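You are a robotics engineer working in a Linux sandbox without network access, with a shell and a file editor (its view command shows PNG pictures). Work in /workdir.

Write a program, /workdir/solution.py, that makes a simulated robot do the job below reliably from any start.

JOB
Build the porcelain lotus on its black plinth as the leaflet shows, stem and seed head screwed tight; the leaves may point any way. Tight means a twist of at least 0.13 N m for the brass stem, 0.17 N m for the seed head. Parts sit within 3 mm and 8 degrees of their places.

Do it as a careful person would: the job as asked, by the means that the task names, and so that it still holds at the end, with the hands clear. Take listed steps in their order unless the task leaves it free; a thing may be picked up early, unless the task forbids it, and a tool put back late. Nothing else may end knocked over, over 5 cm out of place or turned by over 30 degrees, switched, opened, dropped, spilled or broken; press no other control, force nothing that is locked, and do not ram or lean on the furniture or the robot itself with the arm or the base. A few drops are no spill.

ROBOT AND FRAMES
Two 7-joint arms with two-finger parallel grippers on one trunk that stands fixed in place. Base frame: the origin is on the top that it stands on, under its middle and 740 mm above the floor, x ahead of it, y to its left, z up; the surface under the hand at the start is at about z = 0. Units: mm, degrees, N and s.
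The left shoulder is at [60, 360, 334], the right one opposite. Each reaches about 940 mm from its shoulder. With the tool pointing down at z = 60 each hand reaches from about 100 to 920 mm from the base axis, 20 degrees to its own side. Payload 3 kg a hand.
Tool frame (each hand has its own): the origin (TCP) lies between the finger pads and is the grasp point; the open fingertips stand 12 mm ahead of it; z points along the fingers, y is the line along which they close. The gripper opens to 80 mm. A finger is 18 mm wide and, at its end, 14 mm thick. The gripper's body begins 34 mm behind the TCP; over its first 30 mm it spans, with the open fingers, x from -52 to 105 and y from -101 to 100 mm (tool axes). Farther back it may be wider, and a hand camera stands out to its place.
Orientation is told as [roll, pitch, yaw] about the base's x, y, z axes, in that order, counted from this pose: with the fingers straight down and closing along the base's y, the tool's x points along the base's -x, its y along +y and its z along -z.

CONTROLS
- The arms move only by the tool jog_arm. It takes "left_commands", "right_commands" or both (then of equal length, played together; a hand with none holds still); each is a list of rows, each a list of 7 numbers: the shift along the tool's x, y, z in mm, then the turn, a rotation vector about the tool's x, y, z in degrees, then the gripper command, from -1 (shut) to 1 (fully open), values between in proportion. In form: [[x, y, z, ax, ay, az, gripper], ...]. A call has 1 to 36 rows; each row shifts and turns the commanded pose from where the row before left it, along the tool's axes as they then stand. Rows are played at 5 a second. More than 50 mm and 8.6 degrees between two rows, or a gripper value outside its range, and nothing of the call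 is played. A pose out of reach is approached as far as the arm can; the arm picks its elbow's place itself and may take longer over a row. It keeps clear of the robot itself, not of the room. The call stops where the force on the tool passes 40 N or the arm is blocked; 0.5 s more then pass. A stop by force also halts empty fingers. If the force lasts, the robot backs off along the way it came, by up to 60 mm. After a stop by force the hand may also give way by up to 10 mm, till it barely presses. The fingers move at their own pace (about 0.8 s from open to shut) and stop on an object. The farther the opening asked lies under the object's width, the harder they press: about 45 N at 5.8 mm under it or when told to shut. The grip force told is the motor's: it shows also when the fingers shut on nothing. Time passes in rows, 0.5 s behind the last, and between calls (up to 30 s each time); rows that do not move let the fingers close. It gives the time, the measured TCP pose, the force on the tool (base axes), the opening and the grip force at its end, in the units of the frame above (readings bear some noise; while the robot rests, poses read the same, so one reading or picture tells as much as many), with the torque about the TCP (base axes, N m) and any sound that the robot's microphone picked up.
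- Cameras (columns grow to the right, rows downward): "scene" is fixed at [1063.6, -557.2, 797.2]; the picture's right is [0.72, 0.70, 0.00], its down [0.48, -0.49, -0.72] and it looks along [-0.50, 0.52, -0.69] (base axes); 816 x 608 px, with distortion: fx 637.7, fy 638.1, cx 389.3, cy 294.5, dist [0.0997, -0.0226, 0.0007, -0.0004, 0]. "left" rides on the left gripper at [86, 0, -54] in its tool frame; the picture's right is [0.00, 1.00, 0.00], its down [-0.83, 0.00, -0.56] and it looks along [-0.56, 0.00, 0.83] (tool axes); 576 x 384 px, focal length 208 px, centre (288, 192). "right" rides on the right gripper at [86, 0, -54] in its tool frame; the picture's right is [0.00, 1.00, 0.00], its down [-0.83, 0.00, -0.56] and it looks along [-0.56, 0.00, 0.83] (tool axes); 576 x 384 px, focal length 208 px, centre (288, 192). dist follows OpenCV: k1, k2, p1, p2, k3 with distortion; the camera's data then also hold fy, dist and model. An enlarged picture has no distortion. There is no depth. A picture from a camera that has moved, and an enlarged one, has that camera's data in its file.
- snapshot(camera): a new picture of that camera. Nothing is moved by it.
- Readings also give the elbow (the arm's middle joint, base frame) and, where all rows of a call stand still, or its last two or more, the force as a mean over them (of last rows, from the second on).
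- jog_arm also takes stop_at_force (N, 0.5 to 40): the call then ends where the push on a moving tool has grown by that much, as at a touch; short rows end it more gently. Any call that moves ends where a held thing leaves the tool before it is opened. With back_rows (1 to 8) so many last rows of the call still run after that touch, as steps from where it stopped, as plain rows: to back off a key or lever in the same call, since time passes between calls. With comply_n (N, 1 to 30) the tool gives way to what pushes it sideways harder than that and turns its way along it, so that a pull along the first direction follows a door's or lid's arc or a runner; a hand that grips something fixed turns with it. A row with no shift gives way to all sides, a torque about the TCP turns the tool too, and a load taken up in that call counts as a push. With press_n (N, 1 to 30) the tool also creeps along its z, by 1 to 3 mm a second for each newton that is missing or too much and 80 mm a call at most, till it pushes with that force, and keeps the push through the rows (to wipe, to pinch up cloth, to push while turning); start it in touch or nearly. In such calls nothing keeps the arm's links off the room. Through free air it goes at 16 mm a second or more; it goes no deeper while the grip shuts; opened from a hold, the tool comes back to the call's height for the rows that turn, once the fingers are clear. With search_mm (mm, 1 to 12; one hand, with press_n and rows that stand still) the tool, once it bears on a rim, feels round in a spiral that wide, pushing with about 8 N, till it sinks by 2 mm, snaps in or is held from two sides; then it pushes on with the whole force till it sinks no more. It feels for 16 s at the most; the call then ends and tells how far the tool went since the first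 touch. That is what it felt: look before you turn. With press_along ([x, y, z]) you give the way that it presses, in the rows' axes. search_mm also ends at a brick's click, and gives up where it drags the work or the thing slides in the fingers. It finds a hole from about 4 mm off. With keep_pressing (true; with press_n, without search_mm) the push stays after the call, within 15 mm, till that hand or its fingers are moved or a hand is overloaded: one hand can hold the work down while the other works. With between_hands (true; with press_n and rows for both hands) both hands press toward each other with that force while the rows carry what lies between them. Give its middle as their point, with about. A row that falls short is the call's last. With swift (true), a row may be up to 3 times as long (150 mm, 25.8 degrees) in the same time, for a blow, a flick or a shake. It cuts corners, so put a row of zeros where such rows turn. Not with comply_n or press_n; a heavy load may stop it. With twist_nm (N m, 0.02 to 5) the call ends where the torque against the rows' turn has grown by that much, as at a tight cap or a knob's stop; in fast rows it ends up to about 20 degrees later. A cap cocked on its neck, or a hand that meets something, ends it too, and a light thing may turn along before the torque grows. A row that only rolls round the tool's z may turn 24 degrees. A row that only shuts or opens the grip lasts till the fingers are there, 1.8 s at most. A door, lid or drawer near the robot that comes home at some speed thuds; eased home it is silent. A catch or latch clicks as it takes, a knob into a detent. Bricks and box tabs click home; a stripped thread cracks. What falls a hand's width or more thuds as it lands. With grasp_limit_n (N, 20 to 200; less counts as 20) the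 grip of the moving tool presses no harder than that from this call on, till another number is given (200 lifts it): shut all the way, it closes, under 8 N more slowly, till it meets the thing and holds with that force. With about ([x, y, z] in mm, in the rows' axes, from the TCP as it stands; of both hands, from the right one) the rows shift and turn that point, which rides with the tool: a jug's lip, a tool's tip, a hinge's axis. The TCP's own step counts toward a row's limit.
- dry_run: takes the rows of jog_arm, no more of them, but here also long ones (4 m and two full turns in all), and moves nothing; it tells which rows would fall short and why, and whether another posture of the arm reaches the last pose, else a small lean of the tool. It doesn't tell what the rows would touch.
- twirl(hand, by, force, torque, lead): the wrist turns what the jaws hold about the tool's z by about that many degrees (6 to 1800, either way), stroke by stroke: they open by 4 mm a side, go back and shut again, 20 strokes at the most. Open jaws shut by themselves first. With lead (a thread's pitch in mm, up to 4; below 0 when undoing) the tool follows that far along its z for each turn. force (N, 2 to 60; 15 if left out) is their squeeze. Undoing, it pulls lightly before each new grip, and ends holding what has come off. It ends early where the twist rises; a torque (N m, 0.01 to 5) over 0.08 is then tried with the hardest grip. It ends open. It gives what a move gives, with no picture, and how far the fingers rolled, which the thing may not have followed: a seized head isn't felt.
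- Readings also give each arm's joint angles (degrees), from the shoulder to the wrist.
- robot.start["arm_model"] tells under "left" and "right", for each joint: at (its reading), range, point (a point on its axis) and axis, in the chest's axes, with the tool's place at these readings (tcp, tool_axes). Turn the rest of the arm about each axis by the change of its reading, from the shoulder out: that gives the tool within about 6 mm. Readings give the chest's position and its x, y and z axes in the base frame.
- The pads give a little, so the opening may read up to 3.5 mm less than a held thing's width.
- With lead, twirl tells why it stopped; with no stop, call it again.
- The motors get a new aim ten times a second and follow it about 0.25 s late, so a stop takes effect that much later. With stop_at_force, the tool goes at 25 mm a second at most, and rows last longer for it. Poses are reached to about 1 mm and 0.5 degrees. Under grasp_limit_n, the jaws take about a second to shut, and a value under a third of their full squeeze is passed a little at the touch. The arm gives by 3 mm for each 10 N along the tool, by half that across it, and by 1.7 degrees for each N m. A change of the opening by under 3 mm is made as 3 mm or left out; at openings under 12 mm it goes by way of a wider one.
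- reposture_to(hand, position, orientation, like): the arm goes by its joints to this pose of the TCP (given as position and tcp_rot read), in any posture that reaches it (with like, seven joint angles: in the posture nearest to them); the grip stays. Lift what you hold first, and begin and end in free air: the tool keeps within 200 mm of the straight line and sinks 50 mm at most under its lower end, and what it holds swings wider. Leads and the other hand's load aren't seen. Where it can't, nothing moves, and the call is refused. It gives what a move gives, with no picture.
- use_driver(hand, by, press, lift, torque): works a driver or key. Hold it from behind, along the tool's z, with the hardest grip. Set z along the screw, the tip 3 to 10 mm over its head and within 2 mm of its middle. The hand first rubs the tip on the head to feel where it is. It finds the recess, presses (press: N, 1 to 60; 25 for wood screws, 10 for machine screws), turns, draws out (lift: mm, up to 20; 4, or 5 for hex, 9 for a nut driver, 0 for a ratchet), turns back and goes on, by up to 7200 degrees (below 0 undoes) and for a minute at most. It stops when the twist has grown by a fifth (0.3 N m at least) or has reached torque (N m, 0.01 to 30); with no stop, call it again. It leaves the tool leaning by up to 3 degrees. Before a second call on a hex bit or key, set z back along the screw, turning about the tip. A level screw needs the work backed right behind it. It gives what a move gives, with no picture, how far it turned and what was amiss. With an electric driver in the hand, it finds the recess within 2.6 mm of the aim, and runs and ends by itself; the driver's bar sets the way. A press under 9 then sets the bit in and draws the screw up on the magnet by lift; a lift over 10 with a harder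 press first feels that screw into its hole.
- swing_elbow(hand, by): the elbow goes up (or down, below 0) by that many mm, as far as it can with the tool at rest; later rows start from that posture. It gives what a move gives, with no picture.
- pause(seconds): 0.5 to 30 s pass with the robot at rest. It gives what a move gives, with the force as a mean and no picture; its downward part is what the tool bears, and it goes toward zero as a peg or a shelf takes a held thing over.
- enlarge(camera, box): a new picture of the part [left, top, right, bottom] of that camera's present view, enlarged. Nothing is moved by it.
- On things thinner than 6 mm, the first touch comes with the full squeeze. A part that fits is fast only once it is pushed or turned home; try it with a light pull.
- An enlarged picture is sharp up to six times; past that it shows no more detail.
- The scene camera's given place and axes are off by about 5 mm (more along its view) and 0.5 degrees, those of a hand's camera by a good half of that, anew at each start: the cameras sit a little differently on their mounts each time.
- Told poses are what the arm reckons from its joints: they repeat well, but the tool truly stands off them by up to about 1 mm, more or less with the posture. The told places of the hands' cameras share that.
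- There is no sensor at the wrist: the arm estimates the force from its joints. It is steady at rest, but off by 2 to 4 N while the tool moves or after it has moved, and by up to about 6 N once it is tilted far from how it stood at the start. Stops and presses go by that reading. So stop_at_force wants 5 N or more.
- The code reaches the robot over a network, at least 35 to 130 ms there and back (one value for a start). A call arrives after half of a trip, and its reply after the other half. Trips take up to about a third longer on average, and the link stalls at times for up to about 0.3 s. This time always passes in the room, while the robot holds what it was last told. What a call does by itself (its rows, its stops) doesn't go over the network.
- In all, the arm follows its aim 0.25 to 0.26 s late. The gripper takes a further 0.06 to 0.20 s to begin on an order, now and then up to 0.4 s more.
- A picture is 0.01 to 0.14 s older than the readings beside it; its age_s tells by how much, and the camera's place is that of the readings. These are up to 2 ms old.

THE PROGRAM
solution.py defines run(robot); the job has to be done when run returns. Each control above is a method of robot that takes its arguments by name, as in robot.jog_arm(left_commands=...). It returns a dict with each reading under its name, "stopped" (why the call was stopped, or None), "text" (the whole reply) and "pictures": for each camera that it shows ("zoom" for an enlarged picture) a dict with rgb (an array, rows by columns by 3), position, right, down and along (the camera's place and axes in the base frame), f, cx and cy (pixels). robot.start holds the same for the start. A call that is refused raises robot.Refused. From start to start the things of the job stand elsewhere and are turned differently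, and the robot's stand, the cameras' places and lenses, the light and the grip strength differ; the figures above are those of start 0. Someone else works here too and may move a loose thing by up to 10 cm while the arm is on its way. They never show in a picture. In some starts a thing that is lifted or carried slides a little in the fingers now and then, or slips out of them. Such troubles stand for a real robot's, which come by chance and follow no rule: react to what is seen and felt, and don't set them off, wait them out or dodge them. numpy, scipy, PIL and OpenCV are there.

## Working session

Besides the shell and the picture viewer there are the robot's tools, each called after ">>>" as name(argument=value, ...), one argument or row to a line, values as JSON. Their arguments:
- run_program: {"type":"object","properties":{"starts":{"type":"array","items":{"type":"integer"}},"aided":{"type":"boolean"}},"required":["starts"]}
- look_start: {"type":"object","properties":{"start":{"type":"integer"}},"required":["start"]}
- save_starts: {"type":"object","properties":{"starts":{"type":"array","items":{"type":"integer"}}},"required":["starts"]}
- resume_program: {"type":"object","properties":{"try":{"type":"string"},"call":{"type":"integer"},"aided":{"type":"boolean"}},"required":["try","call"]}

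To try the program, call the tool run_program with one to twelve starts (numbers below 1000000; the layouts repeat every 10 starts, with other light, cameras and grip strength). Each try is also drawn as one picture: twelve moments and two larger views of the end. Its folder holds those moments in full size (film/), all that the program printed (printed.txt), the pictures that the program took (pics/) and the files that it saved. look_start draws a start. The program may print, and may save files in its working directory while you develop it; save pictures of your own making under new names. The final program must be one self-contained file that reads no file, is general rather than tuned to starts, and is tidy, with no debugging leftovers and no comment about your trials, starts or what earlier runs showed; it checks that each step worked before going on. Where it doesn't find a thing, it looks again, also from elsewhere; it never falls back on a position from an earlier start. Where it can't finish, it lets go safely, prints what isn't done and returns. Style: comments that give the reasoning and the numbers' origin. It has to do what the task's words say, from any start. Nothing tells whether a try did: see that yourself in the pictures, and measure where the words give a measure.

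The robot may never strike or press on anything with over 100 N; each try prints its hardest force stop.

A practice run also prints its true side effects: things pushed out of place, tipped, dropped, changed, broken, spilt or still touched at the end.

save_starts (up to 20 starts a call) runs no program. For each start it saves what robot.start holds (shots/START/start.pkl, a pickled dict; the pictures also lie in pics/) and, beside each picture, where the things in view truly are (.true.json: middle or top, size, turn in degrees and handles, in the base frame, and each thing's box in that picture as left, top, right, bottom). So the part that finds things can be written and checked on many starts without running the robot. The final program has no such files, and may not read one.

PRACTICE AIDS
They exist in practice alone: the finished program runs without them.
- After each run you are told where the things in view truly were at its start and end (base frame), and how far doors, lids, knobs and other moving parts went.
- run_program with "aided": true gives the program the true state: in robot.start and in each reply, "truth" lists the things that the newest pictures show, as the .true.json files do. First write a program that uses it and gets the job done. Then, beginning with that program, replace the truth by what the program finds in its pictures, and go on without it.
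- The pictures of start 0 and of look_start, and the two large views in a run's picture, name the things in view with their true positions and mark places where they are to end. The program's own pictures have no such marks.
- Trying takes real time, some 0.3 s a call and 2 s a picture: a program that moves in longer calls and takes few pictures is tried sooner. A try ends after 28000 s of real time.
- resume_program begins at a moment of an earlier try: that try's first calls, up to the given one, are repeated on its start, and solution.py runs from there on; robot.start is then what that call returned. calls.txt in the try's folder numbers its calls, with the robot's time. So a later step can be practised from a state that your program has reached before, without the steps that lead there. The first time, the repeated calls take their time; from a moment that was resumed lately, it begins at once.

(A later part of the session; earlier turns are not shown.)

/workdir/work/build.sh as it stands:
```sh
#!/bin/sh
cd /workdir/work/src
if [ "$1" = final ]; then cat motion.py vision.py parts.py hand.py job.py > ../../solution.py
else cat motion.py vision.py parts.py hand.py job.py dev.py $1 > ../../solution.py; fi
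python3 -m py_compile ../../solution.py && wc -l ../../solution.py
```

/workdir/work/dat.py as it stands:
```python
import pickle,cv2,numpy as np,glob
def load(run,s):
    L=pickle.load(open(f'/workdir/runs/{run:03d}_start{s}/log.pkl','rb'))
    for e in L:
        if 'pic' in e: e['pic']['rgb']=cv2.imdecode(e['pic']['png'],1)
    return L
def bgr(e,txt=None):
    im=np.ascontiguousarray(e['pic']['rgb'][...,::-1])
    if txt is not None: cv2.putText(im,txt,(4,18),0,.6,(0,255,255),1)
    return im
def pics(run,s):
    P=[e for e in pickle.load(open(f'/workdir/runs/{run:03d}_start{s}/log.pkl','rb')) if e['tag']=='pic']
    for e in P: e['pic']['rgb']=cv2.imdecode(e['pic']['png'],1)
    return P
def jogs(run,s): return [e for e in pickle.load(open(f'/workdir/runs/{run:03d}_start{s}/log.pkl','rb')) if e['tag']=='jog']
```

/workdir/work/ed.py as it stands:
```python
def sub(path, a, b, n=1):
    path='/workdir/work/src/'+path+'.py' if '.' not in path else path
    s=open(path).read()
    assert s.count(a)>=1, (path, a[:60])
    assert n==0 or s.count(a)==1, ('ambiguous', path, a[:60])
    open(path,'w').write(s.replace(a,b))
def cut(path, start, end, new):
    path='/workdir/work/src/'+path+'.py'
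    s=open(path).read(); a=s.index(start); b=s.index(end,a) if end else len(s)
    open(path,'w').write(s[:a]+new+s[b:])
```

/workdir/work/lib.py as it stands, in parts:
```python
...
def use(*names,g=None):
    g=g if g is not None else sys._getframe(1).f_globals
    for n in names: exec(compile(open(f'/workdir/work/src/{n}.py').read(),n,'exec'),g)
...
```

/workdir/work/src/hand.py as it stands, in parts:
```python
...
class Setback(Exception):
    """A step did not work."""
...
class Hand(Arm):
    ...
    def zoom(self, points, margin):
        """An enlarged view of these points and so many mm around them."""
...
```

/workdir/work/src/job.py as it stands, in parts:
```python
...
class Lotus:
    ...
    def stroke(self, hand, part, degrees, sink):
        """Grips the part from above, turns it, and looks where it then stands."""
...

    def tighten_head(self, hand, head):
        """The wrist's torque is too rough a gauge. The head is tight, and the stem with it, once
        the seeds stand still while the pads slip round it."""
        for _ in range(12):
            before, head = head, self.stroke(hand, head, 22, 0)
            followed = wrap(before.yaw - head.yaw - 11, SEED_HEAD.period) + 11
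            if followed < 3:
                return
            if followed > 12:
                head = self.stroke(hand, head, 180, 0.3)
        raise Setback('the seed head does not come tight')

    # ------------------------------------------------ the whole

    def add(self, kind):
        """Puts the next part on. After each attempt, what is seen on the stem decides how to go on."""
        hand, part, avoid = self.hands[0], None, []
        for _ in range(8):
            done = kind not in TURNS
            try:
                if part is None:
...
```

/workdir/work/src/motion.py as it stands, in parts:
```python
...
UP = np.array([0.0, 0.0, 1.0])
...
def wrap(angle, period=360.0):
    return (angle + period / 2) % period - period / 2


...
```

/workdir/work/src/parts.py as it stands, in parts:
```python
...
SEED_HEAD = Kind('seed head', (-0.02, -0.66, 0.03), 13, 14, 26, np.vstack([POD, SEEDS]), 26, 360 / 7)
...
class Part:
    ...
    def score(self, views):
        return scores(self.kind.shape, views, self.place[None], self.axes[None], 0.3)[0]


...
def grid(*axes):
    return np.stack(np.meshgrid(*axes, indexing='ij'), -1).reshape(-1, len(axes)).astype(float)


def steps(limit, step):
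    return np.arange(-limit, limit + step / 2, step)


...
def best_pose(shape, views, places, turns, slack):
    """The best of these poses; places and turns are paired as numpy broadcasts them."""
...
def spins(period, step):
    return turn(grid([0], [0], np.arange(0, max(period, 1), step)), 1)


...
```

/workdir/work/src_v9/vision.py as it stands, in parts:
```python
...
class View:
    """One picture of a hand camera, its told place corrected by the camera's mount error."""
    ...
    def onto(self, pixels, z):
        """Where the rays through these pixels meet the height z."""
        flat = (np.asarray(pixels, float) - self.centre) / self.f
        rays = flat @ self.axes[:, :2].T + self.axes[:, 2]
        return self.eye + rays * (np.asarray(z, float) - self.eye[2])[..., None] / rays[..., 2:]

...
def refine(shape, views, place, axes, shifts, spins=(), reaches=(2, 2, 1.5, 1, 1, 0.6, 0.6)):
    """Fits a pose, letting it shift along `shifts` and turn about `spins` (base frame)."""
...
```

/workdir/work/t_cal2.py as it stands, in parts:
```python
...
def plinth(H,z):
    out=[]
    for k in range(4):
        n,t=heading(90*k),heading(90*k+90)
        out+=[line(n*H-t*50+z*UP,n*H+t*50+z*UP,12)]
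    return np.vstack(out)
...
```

View /workdir/runs/028_start110/film.png

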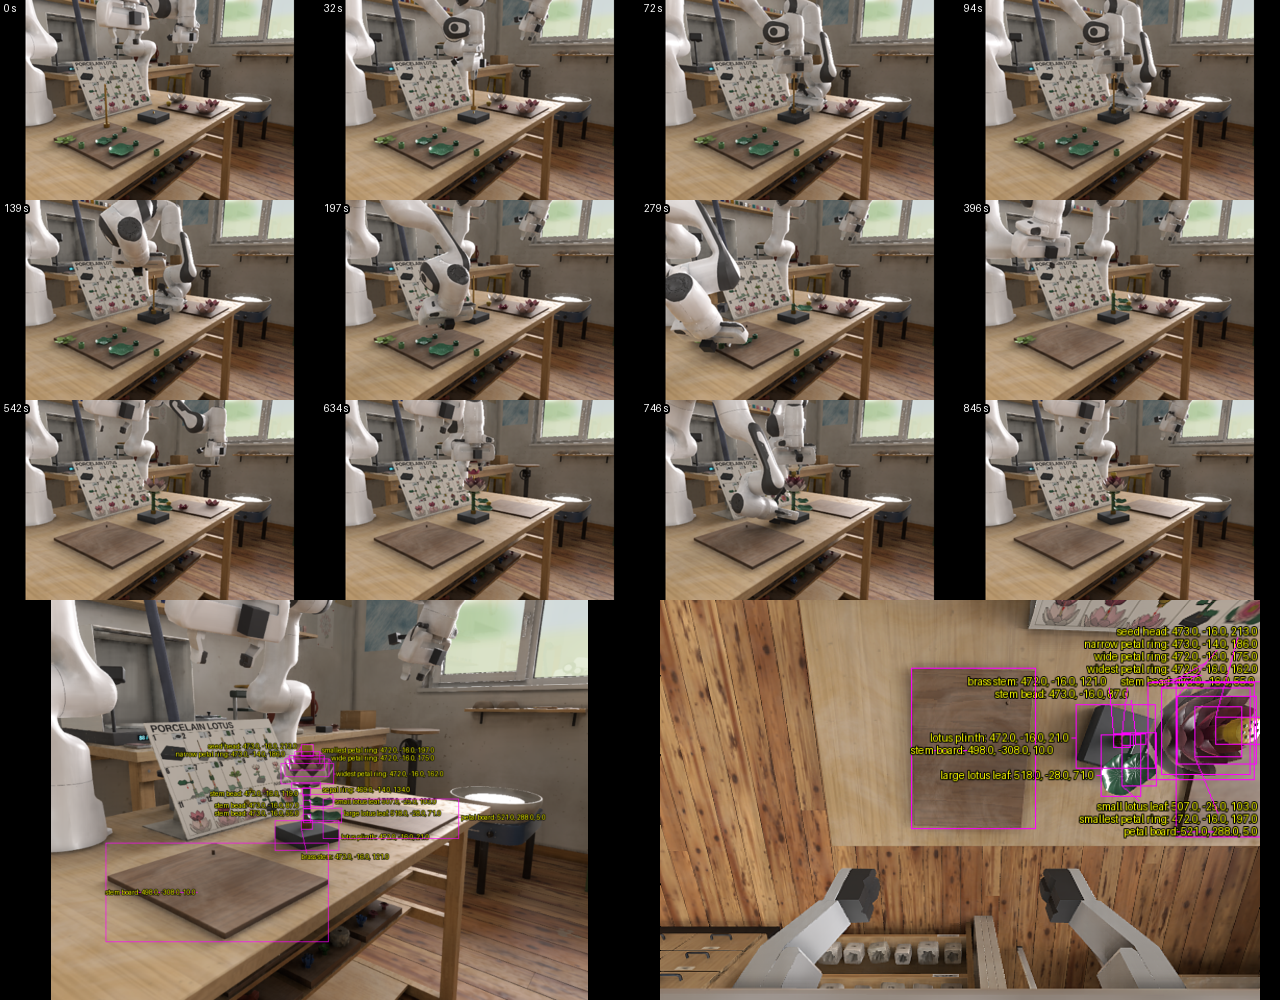

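```bash
cd /workdir/work; cat lib.py; ls ../runs/028_start110/pics | head -12 | tr '\n' ' '; cat ../runs/028_start110/pics/703_zoom.json; echo; ls ../runs/028_start110/pics/*zoom.png | tail -8; grep -h "look_at\|turn \|ALL stroke" ../runs/026_start93/log.txt | tail -16 | cut -c1-260
```

```text
import sys,os; sys.path.insert(0,'/workdir/work')
from dat import *; from mont import mont
def use(*names,g=None):
    g=g if g is not None else sys._getframe(1).f_globals
    for n in names: exec(compile(open(f'/workdir/work/src/{n}.py').read(),n,'exec'),g)
def draw(g,view,shape,p,R,crop=None,im=None,col=(0,255,0)):
    im=np.ascontiguousarray(np.uint8(view.rgb)[...,::-1]) if im is None else im
    px,n,f=g['trace'](shape,view,p[None],R[None])
    for u,ok in zip(px[0],f[0]):
        if ok and abs(u).max()<3000: cv2.circle(im,tuple(np.int32(u*16)),16,col,-1,cv2.LINE_AA,4)
    if crop:
        c=px[0].mean(0); h=int(max(np.ptp(px[0],axis=0).max()*.5*crop,20)); im=cv2.getRectSubPix(im,(2*h,2*h),(float(c[0]),float(c[1])))
    return im
000_left.json 000_left.png 000_right.json 000_right.png 000_scene.json 000_scene.png 002_zoom.json 002_zoom.png 004_zoom.json 004_zoom.png 005_right.json 005_right.png {"position": [448.6, 218.9, 371.0], "right": [-0.0002, 0.865, -0.5019], "down": [0.9683, 0.1254, 0.2157], "along": [0.2494, -0.4859, -0.8376], "f": 738.5, "cx": 476.4, "cy": 344.9, "age_s": 0.077}
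../runs/028_start110/pics/646_zoom.png
../runs/028_start110/pics/654_zoom.png
../runs/028_start110/pics/662_zoom.png
../runs/028_start110/pics/669_zoom.png
../runs/028_start110/pics/677_zoom.png
../runs/028_start110/pics/685_zoom.png
../runs/028_start110/pics/694_zoom.png
../runs/028_start110/pics/703_zoom.png
[ 738.4] ALL stroke lotus_plin:20/90/0 stem_bead:88/89/4 large_lotu:68/-3/4 stem_bead:120/142/4 small_lotu:101/-1/4 stem_bead:55/96/0 sepal_ring:135/-124/4 widest_pet:162/-179/4 wide_petal:175/115/4 narrow_pet:187/92/4 smallest_p:198/65/4 brass_stem:121/-157/0
[ 745.3]     turn left 268 T [-0.03, 0.22, 0.5] F [1.7, 1.3, 2.2] 29.5 25.5 [469.4  -9.7 224.8]
[ 749.2]   #151 look_at 0.67 seed head [469.42  -9.99 201.35] ax [ 0.   0.  57.3] yaw 43.0 TRUE [470.0, -10.0, 214.0] yaw 43.0 tilt 0
[ 749.2] ALL stroke lotus_plin:20/90/0 stem_bead:87/89/3 large_lotu:69/-3/3 stem_bead:120/142/3 small_lotu:102/-1/3 stem_bead:55/96/2 sepal_ring:135/-124/3 widest_pet:162/-180/3 wide_petal:175/114/3 narrow_pet:186/91/2 smallest_p:197/63/2 brass_stem:121/-157/0
[ 755.5]     turn left 268 T [-0.17, -0.05, 0.27] F [1.1, 1.7, 1.1] 29.0 26.1 [469.8  -9.8 224.7]
[ 759.5]   #152 look_at 0.69 seed head [469.72 -10.27 200.93] ax [ 0.   0.  57.3] yaw 10.5 TRUE [470.0, -10.0, 213.0] yaw -92.0 tilt 0
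[ 759.5] ALL stroke lotus_plin:20/89/0 stem_bead:87/89/2 large_lotu:70/-4/2 stem_bead:119/141/2 small_lotu:102/-2/2 stem_bead:55/96/2 sepal_ring:134/-125/2 widest_pet:162/179/2 wide_petal:175/113/1 narrow_pet:186/90/1 smallest_p:197/62/1 brass_stem:121/-158/0 
[ 764.2]     turn left 22 T [-0.1, 0.04, 0.11] F [0.7, 1.6, 3.6] 29.4 25.5 [469.8 -10.1 225.4]
[ 765.9]   #153 look_at 0.68 seed head [469.72 -10.12 201.02] ax [ 0.   0.  57.3] yaw 46.2 TRUE [470.0, -10.0, 213.0] yaw -108.0 tilt 0
[ 765.9] ALL stroke lotus_plin:20/89/0 stem_bead:87/89/1 large_lotu:71/-4/1 stem_bead:119/141/1 small_lotu:103/-2/1 stem_bead:55/96/0 sepal_ring:134/-125/1 widest_pet:162/178/1 wide_petal:175/112/1 narrow_pet:186/89/1 smallest_p:197/61/1 brass_stem:121/-158/0 
[ 772.3]     turn left 180 T [-0.18, 0.1, 0.41] F [-0.4, 3.0, 2.2] 28.9 26.1 [470.  -10.3 225.1]
[ 775.4]   #154 look_at 0.67 seed head [469.74 -10.48 200.59] ax [ 0.   0.  57.3] yaw 36.0 TRUE [470.0, -10.0, 213.0] yaw 139.0 tilt 0
[ 775.4] ALL stroke lotus_plin:20/89/0 stem_bead:87/89/0 large_lotu:71/-4/0 stem_bead:119/140/0 small_lotu:103/-2/0 stem_bead:55/96/0 sepal_ring:134/-125/0 widest_pet:162/178/0 wide_petal:174/112/0 narrow_pet:186/89/0 smallest_p:197/60/0 brass_stem:121/-158/0 
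[ 779.9]     turn left 22 T [-0.06, -0.02, 0.43] F [-0.1, 1.8, 3.8] 28.3 25.6 [469.2 -10.3 224.8]
[ 781.6]   #155 look_at 0.66 seed head [469.64 -10.44 200.47] ax [ 0.   0.  57.3] yaw 35.9 TRUE [470.0, -10.0, 213.0] yaw 139.0 tilt 0
[ 781.6] ALL stroke lotus_plin:20/89/0 stem_bead:87/89/0 large_lotu:71/-4/0 stem_bead:119/140/0 small_lotu:103/-2/0 stem_bead:55/95/0 sepal_ring:134/-125/0 widest_pet:162/178/0 wide_petal:174/111/0 narrow_pet:186/88/0 smallest_p:197/60/0 brass_stem:121/-158/0 
```

```bash
cd /workdir/work; cat > t_tight.py <<'EOF'
import sys,glob,json
from lib import *
use('motion','vision','parts','hand')
from PIL import Image
run,st=sys.argv[1:3]
fs=sorted(glob.glob(f'../runs/{run}_start{st}/pics/*zoom.png'))[-int(sys.argv[3]):-1]
ims=[]
for f in fs:
    pic=json.load(open(f[:-4]+'.json')); pic['rgb']=np.array(Image.open(f).convert('RGB'))
    v=View(pic,np.zeros(6))
    c=v.onto(np.array(pic['rgb'].shape[1::-1])/2,215)*[1,1,0]+201*UP
    places=c+grid(steps(12,1),steps(12,1),[0])[:,None]
    k=SEED_HEAD
    pl,ax=best_pose(k.shape[::2],[v],places,spins(k.period,4),1.2)
    p=Part(k,*refine(k.shape,[v],pl,ax,np.eye(3),UP))
    print(f[-12:],p.place.round(1),round(p.yaw%k.period,1),round(p.score([v]),2))
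    ims.append(cv2.resize(pic['rgb'][...,::-1],(432,288)))
while len(ims)%3: ims.append(0*ims[0])
cv2.imwrite('a.png',np.vstack([np.hstack(ims[i:i+3]) for i in range(0,len(ims),3)]))
EOF
python3 t_tight.py 028 110 10
```

```text
630_zoom.png [468.  -12.1 206.9] 42.0 0.69
638_zoom.png [468.1 -11.9 206. ] 41.9 0.71
646_zoom.png [467.9 -11.9 206. ] 9.2 0.71
654_zoom.png [468.3 -11.7 205.7] 51.2 0.7
662_zoom.png [468.3 -11.6 205.4] 30.2 0.7
669_zoom.png [468.1 -12.1 205.4] 19.9 0.7
677_zoom.png [468.2 -12.1 205.4] 1.1 0.69
685_zoom.png [470.7 -16.8 205.5] 34.1 0.7
694_zoom.png [471.2 -16.9 205.8] 34.2 0.67
```

View /workdir/work/a.png

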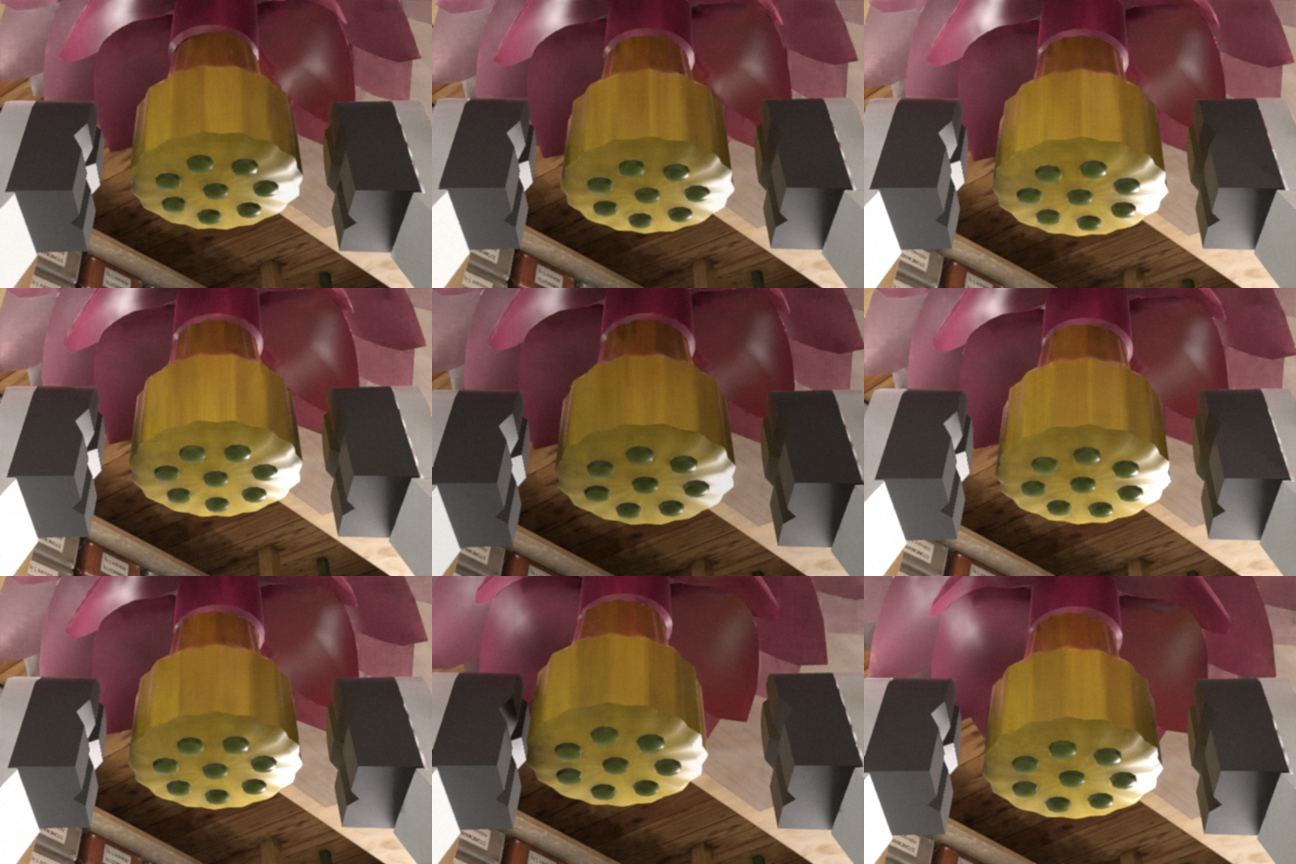

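```bash
cd /workdir/work; cat > e17.py <<'EOF'
from ed import *
cut('job', "    def tighten_head(self, hand, head):", "    # ------------------------------------------------ the whole", '''    def tighten_head(self, hand, head):
        """The wrist's torque is too rough a gauge. The head is tight, and the stem with it, once the
        seeds hardly follow while the pads slip round it. A stroke is shorter than the 51 degrees from
        seed to seed, so that they tell the turn, and so that the slipping does not drag the plinth."""
        for _ in range(30):
            before, head = head, self.stroke(hand, head, 40, 0)
            if wrap(before.yaw - head.yaw - 20, SEED_HEAD.period) + 20 < 8:
                return
        raise Setback('the seed head does not come tight')

''')
EOF
python3 e17.py; ./build.sh
```

```text
1607 ../../solution.py
```

>>> run_program(
  starts=[120,121,122,123,124,125,126,127,128,129,137,138],
  aided=true,
)

```text
start 120: the program ran to its end; ended at 821 s after 623 calls; force stops 0; side effects: none; picture: runs/029_start120/film.png
truly, at the start (base frame, mm): lotus plinth middle [470.0, -10.0, 21.0], turned 90.0 degrees; stem bead middle [699.0, -288.0, 9.0], turned -77.0 degrees; large lotus leaf middle [611.0, -338.0, 17.0], turned -93.0 degrees; stem bead middle [488.0, -414.0, 19.0], turned -119.0 degrees; small lotus leaf middle [515.0, -329.0, 17.0], turned -87.0 degrees; stem bead middle [495.0, -228.0, 19.0], turned 89.0 degrees; sepal ring middle [395.0, -416.0, 16.0], turned -170.0 degrees; widest petal ring middle [371.0, 353.0, 32.0], turned -42.0 degrees; wide petal ring middle [620.0, 231.0, 30.0], turned 99.0 degrees; narrow petal ring middle [590.0, 387.0, 26.0], turned 85.0 degrees;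 smallest petal ring middle [500.0, 213.0, 22.0], turned 89.0 degrees; brass stem middle [400.0, -236.0, 101.0], turned 179.0 degrees; seed head middle [405.0, 214.0, 23.0], turned 179.0 degrees; stem board middle [498.0, -308.0, 10.0], turned 89.0 degrees; petal board middle [521.0, 287.0, 5.0], turned 89.0 degrees
truly, at the end (base frame, mm): lotus plinth middle [469.0, -10.0, 21.0], turned 90.0 degrees; stem bead middle [468.0, -10.0, 119.0], turned -50.0 degrees; large lotus leaf middle [516.0, -12.0, 71.0], turned -2.0 degrees; stem bead middle [470.0, -10.0, 55.0], turned -100.0 degrees; small lotus leaf middle [504.0, -12.0, 103.0], turned -4.0 degrees; stem bead middle [469.0, -10.0, 87.0], turned 91.0 degrees; sepal ring middle [466.0, -9.0, 134.0], turned 158.0 degrees; widest petal ring middle [469.0, -10.0, 162.0], turned -45.0 degrees; wide petal ring middle [469.0, -10.0, 175.0], turned 113.0 degrees; narrow petal ring middle [469.0, -8.0, 186.0], turned 90.0 degrees; smallest petal ring middle [469.0, -10.0, 197.0], turned 60.0 degrees; brass stem middle [469.0, -10.0, 121.0], turned -159.0 degrees; seed head middle [469.0, -10.0, 213.0], turned -158.0 degrees; petal board middle [521.0, 287.0, 5.0], turned 89.0 degrees; stem board middle [498.0, -308.0, 10.0], turned 89.0 degrees

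start 121: the program ran to its end; ended at 819 s after 640 calls; force stops 0; side effects: none; picture: runs/029_start121/film.png
truly, at the start (base frame, mm): lotus plinth middle [470.0, -10.0, 21.0], turned 90.0 degrees; stem bead middle [620.0, -220.0, 19.0], turned 90.0 degrees; large lotus leaf middle [609.0, -326.0, 17.0], turned -92.0 degrees; stem bead middle [432.0, -355.0, 19.0], turned 125.0 degrees; small lotus leaf middle [513.0, -320.0, 17.0], turned -86.0 degrees; stem bead middle [490.0, -220.0, 19.0], turned 90.0 degrees; sepal ring middle [382.0, -416.0, 16.0], turned 93.0 degrees; widest petal ring middle [397.0, 389.0, 32.0], turned 162.0 degrees; wide petal ring middle [611.0, 232.0, 30.0], turned 96.0 degrees; narrow petal ring middle [593.0, 393.0, 26.0], turned -163.0 degrees; smallest petal ring middle [490.0, 220.0, 22.0], turned 86.0 degrees; brass stem middle [395.0, -230.0, 101.0], turned 180.0 degrees; seed head middle [395.0, 226.0, 23.0], turned 176.0 degrees; petal board middle [515.0, 293.0, 5.0], turned 86.0 degrees; stem board middle [495.0, -300.0, 10.0], turned 90.0 degrees
truly, at the end (base frame, mm): lotus plinth middle [469.0, -10.0, 21.0], turned 90.0 degrees; large lotus leaf middle [516.0, -13.0, 71.0], turned -4.0 degrees; stem bead middle [469.0, -10.0, 87.0], turned 179.0 degrees; small lotus leaf middle [504.0, -11.0, 103.0], turned -2.0 degrees; stem bead middle [469.0, -10.0, 55.0], turned 98.0 degrees; sepal ring middle [468.0, -7.0, 134.0], turned 88.0 degrees; widest petal ring middle [469.0, -10.0, 162.0], turned -178.0 degrees; wide petal ring middle [469.0, -10.0, 175.0], turned 113.0 degrees; narrow petal ring middle [467.0, -10.0, 186.0], turned -167.0 degrees; smallest petal ring middle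 [468.0, -9.0, 197.0], turned 60.0 degrees; brass stem middle [469.0, -10.0, 121.0], turned -157.0 degrees; seed head middle [469.0, -10.0, 213.0], turned -160.0 degrees; petal board middle [515.0, 293.0, 5.0], turned 86.0 degrees; stem board middle [495.0, -300.0, 10.0], turned 90.0 degrees

start 122: the program ran to its end; ended at 855 s after 658 calls; force stops 0; side effects: none; picture: runs/029_start122/film.png
truly, at the start (base frame, mm): lotus plinth middle [470.0, 40.0, 21.0], turned 90.0 degrees; stem bead middle [620.0, -170.0, 19.0], turned 90.0 degrees; large lotus leaf middle [609.0, -276.0, 17.0], turned -92.0 degrees; stem bead middle [555.0, -170.0, 19.0], turned 90.0 degrees; small lotus leaf middle [513.0, -270.0, 17.0], turned -86.0 degrees; stem bead middle [490.0, -170.0, 19.0], turned 90.0 degrees; sepal ring middle [413.0, -347.0, 16.0], turned -122.0 degrees; widest petal ring middle [400.0, 386.0, 32.0], turned 79.0 degrees; wide petal ring middle [601.0, 289.0, 30.0], turned 99.0 degrees; narrow petal ring middle [631.0, 412.0, 26.0], turned -168.0 degrees; smallest petal ring middle [481.0, 271.0, 22.0], turned 89.0 degrees; brass stem middle [395.0, -180.0, 101.0], turned 180.0 degrees; seed head middle [386.0, 273.0, 23.0], turned 179.0 degrees; stem board middle [495.0, -250.0, 10.0], turned 90.0 degrees; petal board middle [502.0, 346.0, 5.0], turned 89.0 degrees; lotus leaflet middle [190.0, 40.0, 133.0], turned 90.0 degrees
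truly, at the end (base frame, mm): lotus plinth middle [470.0, 40.0, 21.0], turned 90.0 degrees; stem bead middle [469.0, 40.0, 119.0], turned 89.0 degrees; large lotus leaf middle [517.0, 36.0, 71.0], turned -5.0 degrees; stem bead middle [470.0, 40.0, 87.0], turned 87.0 degrees; small lotus leaf middle [505.0, 39.0, 103.0], turned -3.0 degrees; stem bead middle [471.0, 40.0, 55.0], turned 79.0 degrees; sepal ring middle [467.0, 38.0, 134.0], turned -127.0 degrees; widest petal ring middle [469.0, 40.0, 162.0], turned 89.0 degrees; wide petal ring middle [469.0, 40.0, 175.0], turned 113.0 degrees; narrow petal ring middle [467.0, 40.0, 186.0], turned -168.0 degrees; smallest petal ring middle [469.0, 41.0, 197.0], turned 59.0 degrees; brass stem middle [470.0, 40.0, 121.0], turned -157.0 degrees; seed head middle [470.0, 40.0, 213.0], turned -171.0 degrees; petal board middle [502.0, 346.0, 5.0], turned 89.0 degrees; stem board middle [495.0, -250.0, 10.0], turned 90.0 degrees
the widest ring slipped out

start 123: the program ran to its end; ended at 997 s after 831 calls; force stops 0; side effects: none; picture: runs/029_start123/film.png
truly, at the start (base frame, mm): lotus plinth middle [470.0, -10.0, 21.0], turned 90.0 degrees; stem bead middle [620.0, -220.0, 19.0], turned 90.0 degrees; large lotus leaf middle [609.0, -326.0, 17.0], turned -92.0 degrees; stem bead middle [587.0, -439.0, 9.0], turned 1.0 degrees; small lotus leaf middle [513.0, -320.0, 17.0], turned -86.0 degrees; stem bead middle [490.0, -220.0, 19.0], turned 90.0 degrees; sepal ring middle [408.0, -397.0, 16.0], turned -92.0 degrees; widest petal ring middle [380.0, 388.0, 32.0], turned -177.0 degrees; wide petal ring middle [595.0, 225.0, 30.0], turned 100.0 degrees; narrow petal ring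 middle [568.0, 432.0, 17.0], turned 72.0 degrees; smallest petal ring middle [475.0, 205.0, 22.0], turned 90.0 degrees; brass stem middle [395.0, -230.0, 101.0], turned 180.0 degrees; seed head middle [544.0, 342.0, 23.0], turned 116.0 degrees; stem board middle [495.0, -300.0, 10.0], turned 90.0 degrees; petal board middle [495.0, 280.0, 5.0], turned 90.0 degrees
truly, at the end (base frame, mm): lotus plinth middle [468.0, -11.0, 21.0], turned 90.0 degrees; stem bead middle [468.0, -10.0, 119.0], turned 85.0 degrees; large lotus leaf middle [515.0, -15.0, 71.0], turned -5.0 degrees; stem bead middle [469.0, -10.0, 87.0], turned 76.0 degrees; small lotus leaf middle [504.0, -13.0, 103.0], turned -4.0 degrees; stem bead middle [469.0, -11.0, 55.0], turned 89.0 degrees; sepal ring middle [466.0, -13.0, 134.0], turned -126.0 degrees; widest petal ring middle [468.0, -10.0, 162.0], turned 177.0 degrees; wide petal ring middle [468.0, -10.0, 175.0], turned 110.0 degrees; narrow petal ring middle [468.0, -8.0, 186.0], turned 88.0 degrees; smallest petal ring middle [468.0, -10.0, 197.0], turned 59.0 degrees; brass stem middle [468.0, -11.0, 121.0], turned -159.0 degrees; seed head middle [468.0, -11.0, 213.0], turned 139.0 degrees; stem board middle [495.0, -300.0, 10.0], turned 90.0 degrees; petal board middle [495.0, 280.0, 5.0], turned 90.0 degrees

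start 124: the program ran to its end; ended at 798 s after 627 calls; force stops 0; side effects: none; picture: runs/029_start124/film.png
truly, at the start (base frame, mm): lotus plinth middle [470.0, -10.0, 21.0], turned 90.0 degrees; stem bead middle [620.0, -220.0, 19.0], turned 90.0 degrees; large lotus leaf middle [608.0, -327.0, 17.0], turned -92.0 degrees; stem bead middle [555.0, -220.0, 19.0], turned 90.0 degrees; small lotus leaf middle [512.0, -321.0, 17.0], turned -86.0 degrees; stem bead middle [490.0, -220.0, 19.0], turned 90.0 degrees; sepal ring middle [425.0, -383.0, 16.0], turned -69.0 degrees; widest petal ring middle [400.0, 373.0, 32.0], turned -63.0 degrees; wide petal ring middle [615.0, 249.0, 30.0], turned 103.0 degrees; narrow petal ring middle [544.0, 456.0, 16.0], turned 98.0 degrees; smallest petal ring middle [497.0, 223.0, 22.0], turned 93.0 degrees; brass stem middle [395.0, -230.0, 101.0], turned 180.0 degrees; seed head middle [402.0, 219.0, 23.0], turned -177.0 degrees; stem board middle [495.0, -300.0, 10.0], turned 90.0 degrees; petal board middle [513.0, 299.0, 5.0], turned 93.0 degrees; lotus leaflet middle [174.0, 17.0, 133.0], turned 90.0 degrees
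truly, at the end (base frame, mm): lotus plinth middle [470.0, -10.0, 21.0], turned 90.0 degrees; stem bead middle [470.0, -10.0, 87.0], turned 88.0 degrees; large lotus leaf middle [517.0, -13.0, 71.0], turned -4.0 degrees; stem bead middle [469.0, -10.0, 119.0], turned 86.0 degrees; small lotus leaf middle [505.0, -13.0, 103.0], turned -6.0 degrees; stem bead middle [470.0, -10.0, 55.0], turned 92.0 degrees; sepal ring middle [470.0, -12.0, 134.0], turned -58.0 degrees; widest petal ring middle [470.0, -10.0, 162.0], turned -46.0 degrees; wide petal ring middle [470.0, -10.0, 175.0], turned 112.0 degrees; narrow petal ring middle [470.0, -7.0, 186.0], turned 89.0 degrees; smallest petal ring middle [469.0, -9.0, 197.0], turned 61.0 degrees; brass stem middle [470.0, -10.0, 121.0], turned -157.0 degrees; seed head middle [470.0, -10.0, 213.0], turned -149.0 degrees; petal board middle [513.0, 298.0, 5.0], turned 93.0 degrees; stem board middle [495.0, -300.0, 10.0], turned 90.0 degrees

start 125: the program ran to its end; ended at 902 s after 683 calls; force stops 0; side effects: none; picture: runs/029_start125/film.png
truly, at the start (base frame, mm): lotus plinth middle [470.0, -10.0, 21.0], turned 90.0 degrees; stem bead middle [620.0, -411.0, 19.0], turned -144.0 degrees; large lotus leaf middle [609.0, -326.0, 17.0], turned -92.0 degrees; stem bead middle [555.0, -220.0, 19.0], turned 90.0 degrees; small lotus leaf middle [513.0, -320.0, 17.0], turned -86.0 degrees; stem bead middle [490.0, -220.0, 19.0], turned 90.0 degrees; sepal ring middle [423.0, -416.0, 16.0], turned -57.0 degrees; widest petal ring middle [392.0, 345.0, 32.0], turned -157.0 degrees; wide petal ring middle [615.0, 238.0, 30.0], turned 101.0 degrees; narrow petal ring middle [598.0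, 389.0, 26.0], turned 158.0 degrees; smallest petal ring middle [495.0, 217.0, 22.0], turned 91.0 degrees; seed head middle [400.0, 215.0, 23.0], turned -179.0 degrees; stem board middle [495.0, -300.0, 10.0], turned 90.0 degrees; petal board middle [514.0, 292.0, 5.0], turned 91.0 degrees
truly, at the end (base frame, mm): lotus plinth middle [470.0, -11.0, 21.0], turned 90.0 degrees; large lotus leaf middle [517.0, -14.0, 71.0], turned -2.0 degrees; stem bead middle [469.0, -11.0, 87.0], turned 86.0 degrees; small lotus leaf middle [506.0, -12.0, 103.0], turned -3.0 degrees; stem bead middle [470.0, -11.0, 55.0], turned 89.0 degrees; sepal ring middle [471.0, -13.0, 134.0], turned -54.0 degrees; widest petal ring middle [470.0, -11.0, 162.0], turned -135.0 degrees; wide petal ring middle [470.0, -11.0, 175.0], turned 112.0 degrees; narrow petal ring middle [468.0, -10.0, 186.0], turned 141.0 degrees; smallest petal ring middle [470.0, -11.0, 197.0], turned 60.0 degrees; brass stem middle [470.0, -11.0, 121.0], turned -157.0 degrees; seed head middle [470.0, -11.0, 213.0], turned -157.0 degrees; petal board middle [514.0, 292.0, 5.0], turned 91.0 degrees; stem board middle [495.0, -300.0, 10.0], turned 90.0 degrees
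the small leaf slipped out
the widest ring slipped out

start 126: the program ran to its end; ended at 863 s after 628 calls; force stops 0; side effects: none; picture: runs/029_start126/film.png
truly, at the start (base frame, mm): lotus plinth middle [470.0, 40.0, 21.0], turned 90.0 degrees; stem bead middle [620.0, -170.0, 19.0], turned 90.0 degrees; large lotus leaf middle [608.0, -277.0, 17.0], turned -92.0 degrees; stem bead middle [555.0, -170.0, 19.0], turned 90.0 degrees; small lotus leaf middle [512.0, -271.0, 17.0], turned -86.0 degrees; stem bead middle [490.0, -170.0, 19.0], turned 90.0 degrees; sepal ring middle [400.0, -350.0, 16.0], turned -57.0 degrees; widest petal ring middle [351.0, 420.0, 29.0], turned -151.0 degrees; wide petal ring middle [624.0, 299.0, 30.0], turned 101.0 degrees; narrow petal ring middle [617.0, 430.0, 26.0], turned 79.0 degrees; smallest petal ring middle [504.0, 277.0, 22.0], turned 91.0 degrees; brass stem middle [395.0, -180.0, 101.0], turned 180.0 degrees; seed head middle [409.0, 275.0, 23.0], turned -179.0 degrees; petal board middle [523.0, 352.0, 5.0], turned 91.0 degrees; stem board middle [495.0, -250.0, 10.0], turned 90.0 degrees
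truly, at the end (base frame, mm): lotus plinth middle [470.0, 40.0, 21.0], turned 90.0 degrees; stem bead middle [469.0, 40.0, 119.0], turned 87.0 degrees; large lotus leaf middle [517.0, 36.0, 71.0], turned -5.0 degrees; stem bead middle [470.0, 40.0, 87.0], turned 89.0 degrees; small lotus leaf middle [505.0, 37.0, 103.0], turned -4.0 degrees; stem bead middle [470.0, 40.0, 55.0], turned 87.0 degrees; sepal ring middle [470.0, 38.0, 134.0], turned -55.0 degrees; widest petal ring middle [470.0, 40.0, 162.0], turned -136.0 degrees; wide petal ring middle [470.0, 40.0, 175.0], turned 112.0 degrees; narrow petal ring middle [470.0, 42.0, 186.0], turned 89.0 degrees; smallest petal ring middle [469.0, 40.0, 197.0], turned 59.0 degrees; brass stem middle [470.0, 40.0, 121.0], turned -158.0 degrees; seed head middle [470.0, 40.0, 213.0], turned -145.0 degrees; petal board middle [523.0, 352.0, 5.0], turned 91.0 degrees; stem board middle [495.0, -250.0, 10.0], turned 90.0 degrees

start 127: the program ran to its end; ended at 860 s after 641 calls; force stops 0; side effects: none; picture: runs/029_start127/film.png
truly, at the start (base frame, mm): lotus plinth middle [470.0, -10.0, 21.0], turned 90.0 degrees; stem bead middle [403.0, -445.0, 9.0], turned -5.0 degrees; large lotus leaf middle [608.0, -327.0, 17.0], turned -92.0 degrees; stem bead middle [471.0, -406.0, 19.0], turned -91.0 degrees; small lotus leaf middle [512.0, -321.0, 17.0], turned -86.0 degrees; stem bead middle [490.0, -220.0, 19.0], turned 90.0 degrees; sepal ring middle [405.0, -342.0, 16.0], turned 90.0 degrees; widest petal ring middle [417.0, 433.0, 24.0], turned 164.0 degrees; wide petal ring middle [595.0, 225.0, 30.0], turned 100.0 degrees; narrow petal ring middle [595.0, 366.0, 26.0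], turned -59.0 degrees; smallest petal ring middle [419.0, 299.0, 22.0], turned 99.0 degrees; brass stem middle [395.0, -230.0, 101.0], turned 180.0 degrees; seed head middle [346.0, 299.0, 23.0], turned 57.0 degrees; petal board middle [495.0, 280.0, 5.0], turned 90.0 degrees; stem board middle [495.0, -300.0, 10.0], turned 90.0 degrees
truly, at the end (base frame, mm): lotus plinth middle [470.0, -10.0, 21.0], turned 90.0 degrees; stem bead middle [469.0, -10.0, 119.0], turned -159.0 degrees; large lotus leaf middle [517.0, -14.0, 71.0], turned -5.0 degrees; stem bead middle [470.0, -10.0, 55.0], turned -71.0 degrees; small lotus leaf middle [505.0, -12.0, 103.0], turned -2.0 degrees; stem bead middle [470.0, -10.0, 87.0], turned 93.0 degrees; sepal ring middle [469.0, -7.0, 134.0], turned 86.0 degrees; widest petal ring middle [469.0, -10.0, 162.0], turned 180.0 degrees; wide petal ring middle [469.0, -10.0, 175.0], turned 112.0 degrees; narrow petal ring middle [470.0, -12.0, 186.0], turned -66.0 degrees; smallest petal ring middle [469.0, -10.0, 197.0], turned 60.0 degrees; brass stem middle [470.0, -10.0, 121.0], turned -158.0 degrees; seed head middle [470.0, -10.0, 213.0], turned 78.0 degrees; stem board middle [495.0, -300.0, 10.0], turned 90.0 degrees; petal board middle [495.0, 280.0, 5.0], turned 90.0 degrees

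start 128: the program ran to its end; ended at 855 s after 669 calls; force stops 0; side effects: none; picture: runs/029_start128/film.png
truly, at the start (base frame, mm): lotus plinth middle [470.0, -10.0, 21.0], turned 90.0 degrees; stem bead middle [672.0, -370.0, 9.0], turned -10.0 degrees; large lotus leaf middle [609.0, -326.0, 17.0], turned -92.0 degrees; stem bead middle [555.0, -220.0, 19.0], turned 90.0 degrees; small lotus leaf middle [513.0, -320.0, 17.0], turned -86.0 degrees; stem bead middle [424.0, -434.0, 9.0], turned 176.0 degrees; sepal ring middle [405.0, -342.0, 16.0], turned 90.0 degrees; widest petal ring middle [424.0, 381.0, 32.0], turned 98.0 degrees; wide petal ring middle [610.0, 236.0, 30.0], turned 102.0 degrees; narrow petal ring middle [659.0, 382.0, 26.0], turned -119.0 degrees; smallest petal ring middle [560.0, 367.0, 22.0], turned -171.0 degrees; brass stem middle [395.0, -230.0, 101.0], turned 180.0 degrees; seed head middle [215.0, 303.0, 13.0], turned -70.0 degrees; petal board middle [508.0, 288.0, 5.0], turned 92.0 degrees; stem board middle [495.0, -300.0, 10.0], turned 90.0 degrees
truly, at the end (base frame, mm): lotus plinth middle [470.0, -11.0, 21.0], turned 90.0 degrees; stem bead middle [469.0, -11.0, 119.0], turned 147.0 degrees; large lotus leaf middle [517.0, -14.0, 71.0], turned -4.0 degrees; stem bead middle [470.0, -11.0, 87.0], turned 85.0 degrees; small lotus leaf middle [505.0, -13.0, 103.0], turned -4.0 degrees; stem bead middle [471.0, -11.0, 55.0], turned 95.0 degrees; sepal ring middle [469.0, -9.0, 134.0], turned 89.0 degrees; widest petal ring middle [470.0, -11.0, 162.0], turned 91.0 degrees; wide petal ring middle [470.0, -11.0, 175.0], turned 113.0 degrees; narrow petal ring middle [469.0, -13.0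, 186.0], turned -114.0 degrees; smallest petal ring middle [470.0, -11.0, 197.0], turned -122.0 degrees; brass stem middle [470.0, -11.0, 121.0], turned -157.0 degrees; seed head middle [470.0, -11.0, 213.0], turned -48.0 degrees; petal board middle [508.0, 288.0, 5.0], turned 92.0 degrees; stem board middle [495.0, -300.0, 10.0], turned 90.0 degrees
something is in the way to the bead

start 129: the program ran to its end; ended at 783 s after 618 calls; force stops 0; side effects: none; picture: runs/029_start129/film.png
truly, at the start (base frame, mm): lotus plinth middle [470.0, -10.0, 21.0], turned 90.0 degrees; stem bead middle [699.0, -323.0, 9.0], turned -72.0 degrees; large lotus leaf middle [609.0, -326.0, 17.0], turned -92.0 degrees; stem bead middle [555.0, -220.0, 19.0], turned 90.0 degrees; small lotus leaf middle [513.0, -320.0, 17.0], turned -86.0 degrees; stem bead middle [521.0, -402.0, 19.0], turned -126.0 degrees; sepal ring middle [410.0, -404.0, 16.0], turned -56.0 degrees; widest petal ring middle [374.0, 336.0, 32.0], turned -167.0 degrees; wide petal ring middle [595.0, 225.0, 30.0], turned 100.0 degrees; narrow petal ring middle [607.0, 361.0, 26.0], turned 111.0 degrees; smallest petal ring middle [475.0, 205.0, 22.0], turned 90.0 degrees; brass stem middle [395.0, -230.0, 101.0], turned 180.0 degrees; seed head middle [380.0, 205.0, 23.0], turned -180.0 degrees; petal board middle [495.0, 280.0, 5.0], turned 90.0 degrees; stem board middle [495.0, -300.0, 10.0], turned 90.0 degrees; lotus leaflet middle [186.0, -5.0, 133.0], turned 90.0 degrees
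truly, at the end (base frame, mm): lotus plinth middle [469.0, -11.0, 21.0], turned 89.0 degrees; large lotus leaf middle [516.0, -15.0, 71.0], turned -5.0 degrees; stem bead middle [470.0, -10.0, 55.0], turned 92.0 degrees; small lotus leaf middle [504.0, -11.0, 103.0], turned -2.0 degrees; stem bead middle [469.0, -11.0, 87.0], turned -93.0 degrees; sepal ring middle [469.0, -13.0, 134.0], turned -55.0 degrees; widest petal ring middle [468.0, -10.0, 162.0], turned 179.0 degrees; wide petal ring middle [468.0, -10.0, 175.0], turned 111.0 degrees; narrow petal ring middle [468.0, -8.0, 186.0], turned 90.0 degrees; smallest petal ring middle [468.0, -10.0, 197.0], turned 59.0 degrees; brass stem middle [469.0, -11.0, 121.0], turned -157.0 degrees; seed head middle [469.0, -11.0, 213.0], turned -157.0 degrees; stem board middle [495.0, -300.0, 10.0], turned 90.0 degrees; petal board middle [495.0, 280.0, 5.0], turned 90.0 degrees

start 137: the program ran to its end; ended at 865 s after 636 calls; force stops 0; side effects: none; picture: runs/029_start137/film.png
truly, at the start (base frame, mm): lotus plinth middle [470.0, -10.0, 21.0], turned 90.0 degrees; stem bead middle [403.0, -445.0, 9.0], turned -5.0 degrees; large lotus leaf middle [608.0, -327.0, 17.0], turned -92.0 degrees; stem bead middle [471.0, -406.0, 19.0], turned -91.0 degrees; small lotus leaf middle [512.0, -321.0, 17.0], turned -86.0 degrees; stem bead middle [490.0, -220.0, 19.0], turned 90.0 degrees; sepal ring middle [405.0, -342.0, 16.0], turned 90.0 degrees; widest petal ring middle [417.0, 433.0, 24.0], turned 164.0 degrees; wide petal ring middle [595.0, 225.0, 30.0], turned 100.0 degrees; narrow petal ring middle [595.0, 366.0, 26.0], turned -59.0 degrees; smallest petal ring middle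 [419.0, 299.0, 22.0], turned 99.0 degrees; brass stem middle [395.0, -230.0, 101.0], turned 180.0 degrees; seed head middle [346.0, 299.0, 23.0], turned 57.0 degrees; petal board middle [495.0, 280.0, 5.0], turned 90.0 degrees; stem board middle [495.0, -300.0, 10.0], turned 90.0 degrees
truly, at the end (base frame, mm): lotus plinth middle [472.0, -14.0, 21.0], turned 86.0 degrees; stem bead middle [472.0, -14.0, 55.0], turned 170.0 degrees; large lotus leaf middle [519.0, -14.0, 71.0], turned -1.0 degrees; stem bead middle [472.0, -14.0, 87.0], turned -89.0 degrees; small lotus leaf middle [507.0, -16.0, 103.0], turned -2.0 degrees; stem bead middle [471.0, -14.0, 119.0], turned 87.0 degrees; sepal ring middle [471.0, -11.0, 134.0], turned 86.0 degrees; widest petal ring middle [471.0, -14.0, 162.0], turned 176.0 degrees; wide petal ring middle [471.0, -14.0, 175.0], turned 109.0 degrees; narrow petal ring middle [472.0, -15.0, 186.0], turned -68.0 degrees; smallest petal ring middle [471.0, -13.0, 197.0], turned 57.0 degrees; brass stem middle [472.0, -14.0, 121.0], turned -161.0 degrees; seed head middle [472.0, -14.0, 213.0], turned 79.0 degrees; stem board middle [495.0, -300.0, 10.0], turned 90.0 degrees; petal board middle [495.0, 280.0, 5.0], turned 90.0 degrees

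start 138: the program ran to its end; ended at 888 s after 706 calls; force stops 0; side effects: none; picture: runs/029_start138/film.png
truly, at the start (base frame, mm): lotus plinth middle [470.0, -10.0, 21.0], turned 90.0 degrees; stem bead middle [672.0, -370.0, 9.0], turned -10.0 degrees; large lotus leaf middle [609.0, -326.0, 17.0], turned -92.0 degrees; stem bead middle [555.0, -220.0, 19.0], turned 90.0 degrees; small lotus leaf middle [513.0, -320.0, 17.0], turned -86.0 degrees; stem bead middle [424.0, -434.0, 9.0], turned 176.0 degrees; sepal ring middle [405.0, -342.0, 16.0], turned 90.0 degrees; widest petal ring middle [424.0, 381.0, 32.0], turned 98.0 degrees; wide petal ring middle [610.0, 236.0, 30.0], turned 102.0 degrees; narrow petal ring middle [659.0, 382.0, 26.0], turned -119.0 degrees; smallest petal ring middle [560.0, 367.0, 22.0], turned -171.0 degrees; brass stem middle [395.0, -230.0, 101.0], turned 180.0 degrees; seed head middle [215.0, 303.0, 13.0], turned -70.0 degrees; petal board middle [508.0, 288.0, 5.0], turned 92.0 degrees; stem board middle [495.0, -300.0, 10.0], turned 90.0 degrees; lotus leaflet middle [190.0, -10.0, 133.0], turned 90.0 degrees
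truly, at the end (base frame, mm): lotus plinth middle [469.0, -10.0, 21.0], turned 89.0 degrees; stem bead middle [469.0, -10.0, 119.0], turned 157.0 degrees; large lotus leaf middle [516.0, -13.0, 71.0], turned -4.0 degrees; stem bead middle [469.0, -10.0, 55.0], turned 89.0 degrees; small lotus leaf middle [505.0, -12.0, 103.0], turned -2.0 degrees; stem bead middle [469.0, -10.0, 87.0], turned 94.0 degrees; sepal ring middle [468.0, -7.0, 134.0], turned 90.0 degrees; widest petal ring middle [469.0, -10.0, 162.0], turned 89.0 degrees; wide petal ring middle [469.0, -10.0, 175.0], turned 112.0 degrees; narrow petal ring middle [468.0, -12.0, 186.0], turned -116.0 degrees; smallest petal ring middle [468.0, -10.0, 197.0], turned 179.0 degrees; brass stem middle [469.0, -10.0, 121.0], turned -157.0 degrees; seed head middle [469.0, -10.0, 213.0], turned -37.0 degrees; petal board middle [508.0, 288.0, 5.0], turned 92.0 degrees; stem board middle [495.0, -300.0, 10.0], turned 90.0 degrees
the large leaf is no longer where it was
```

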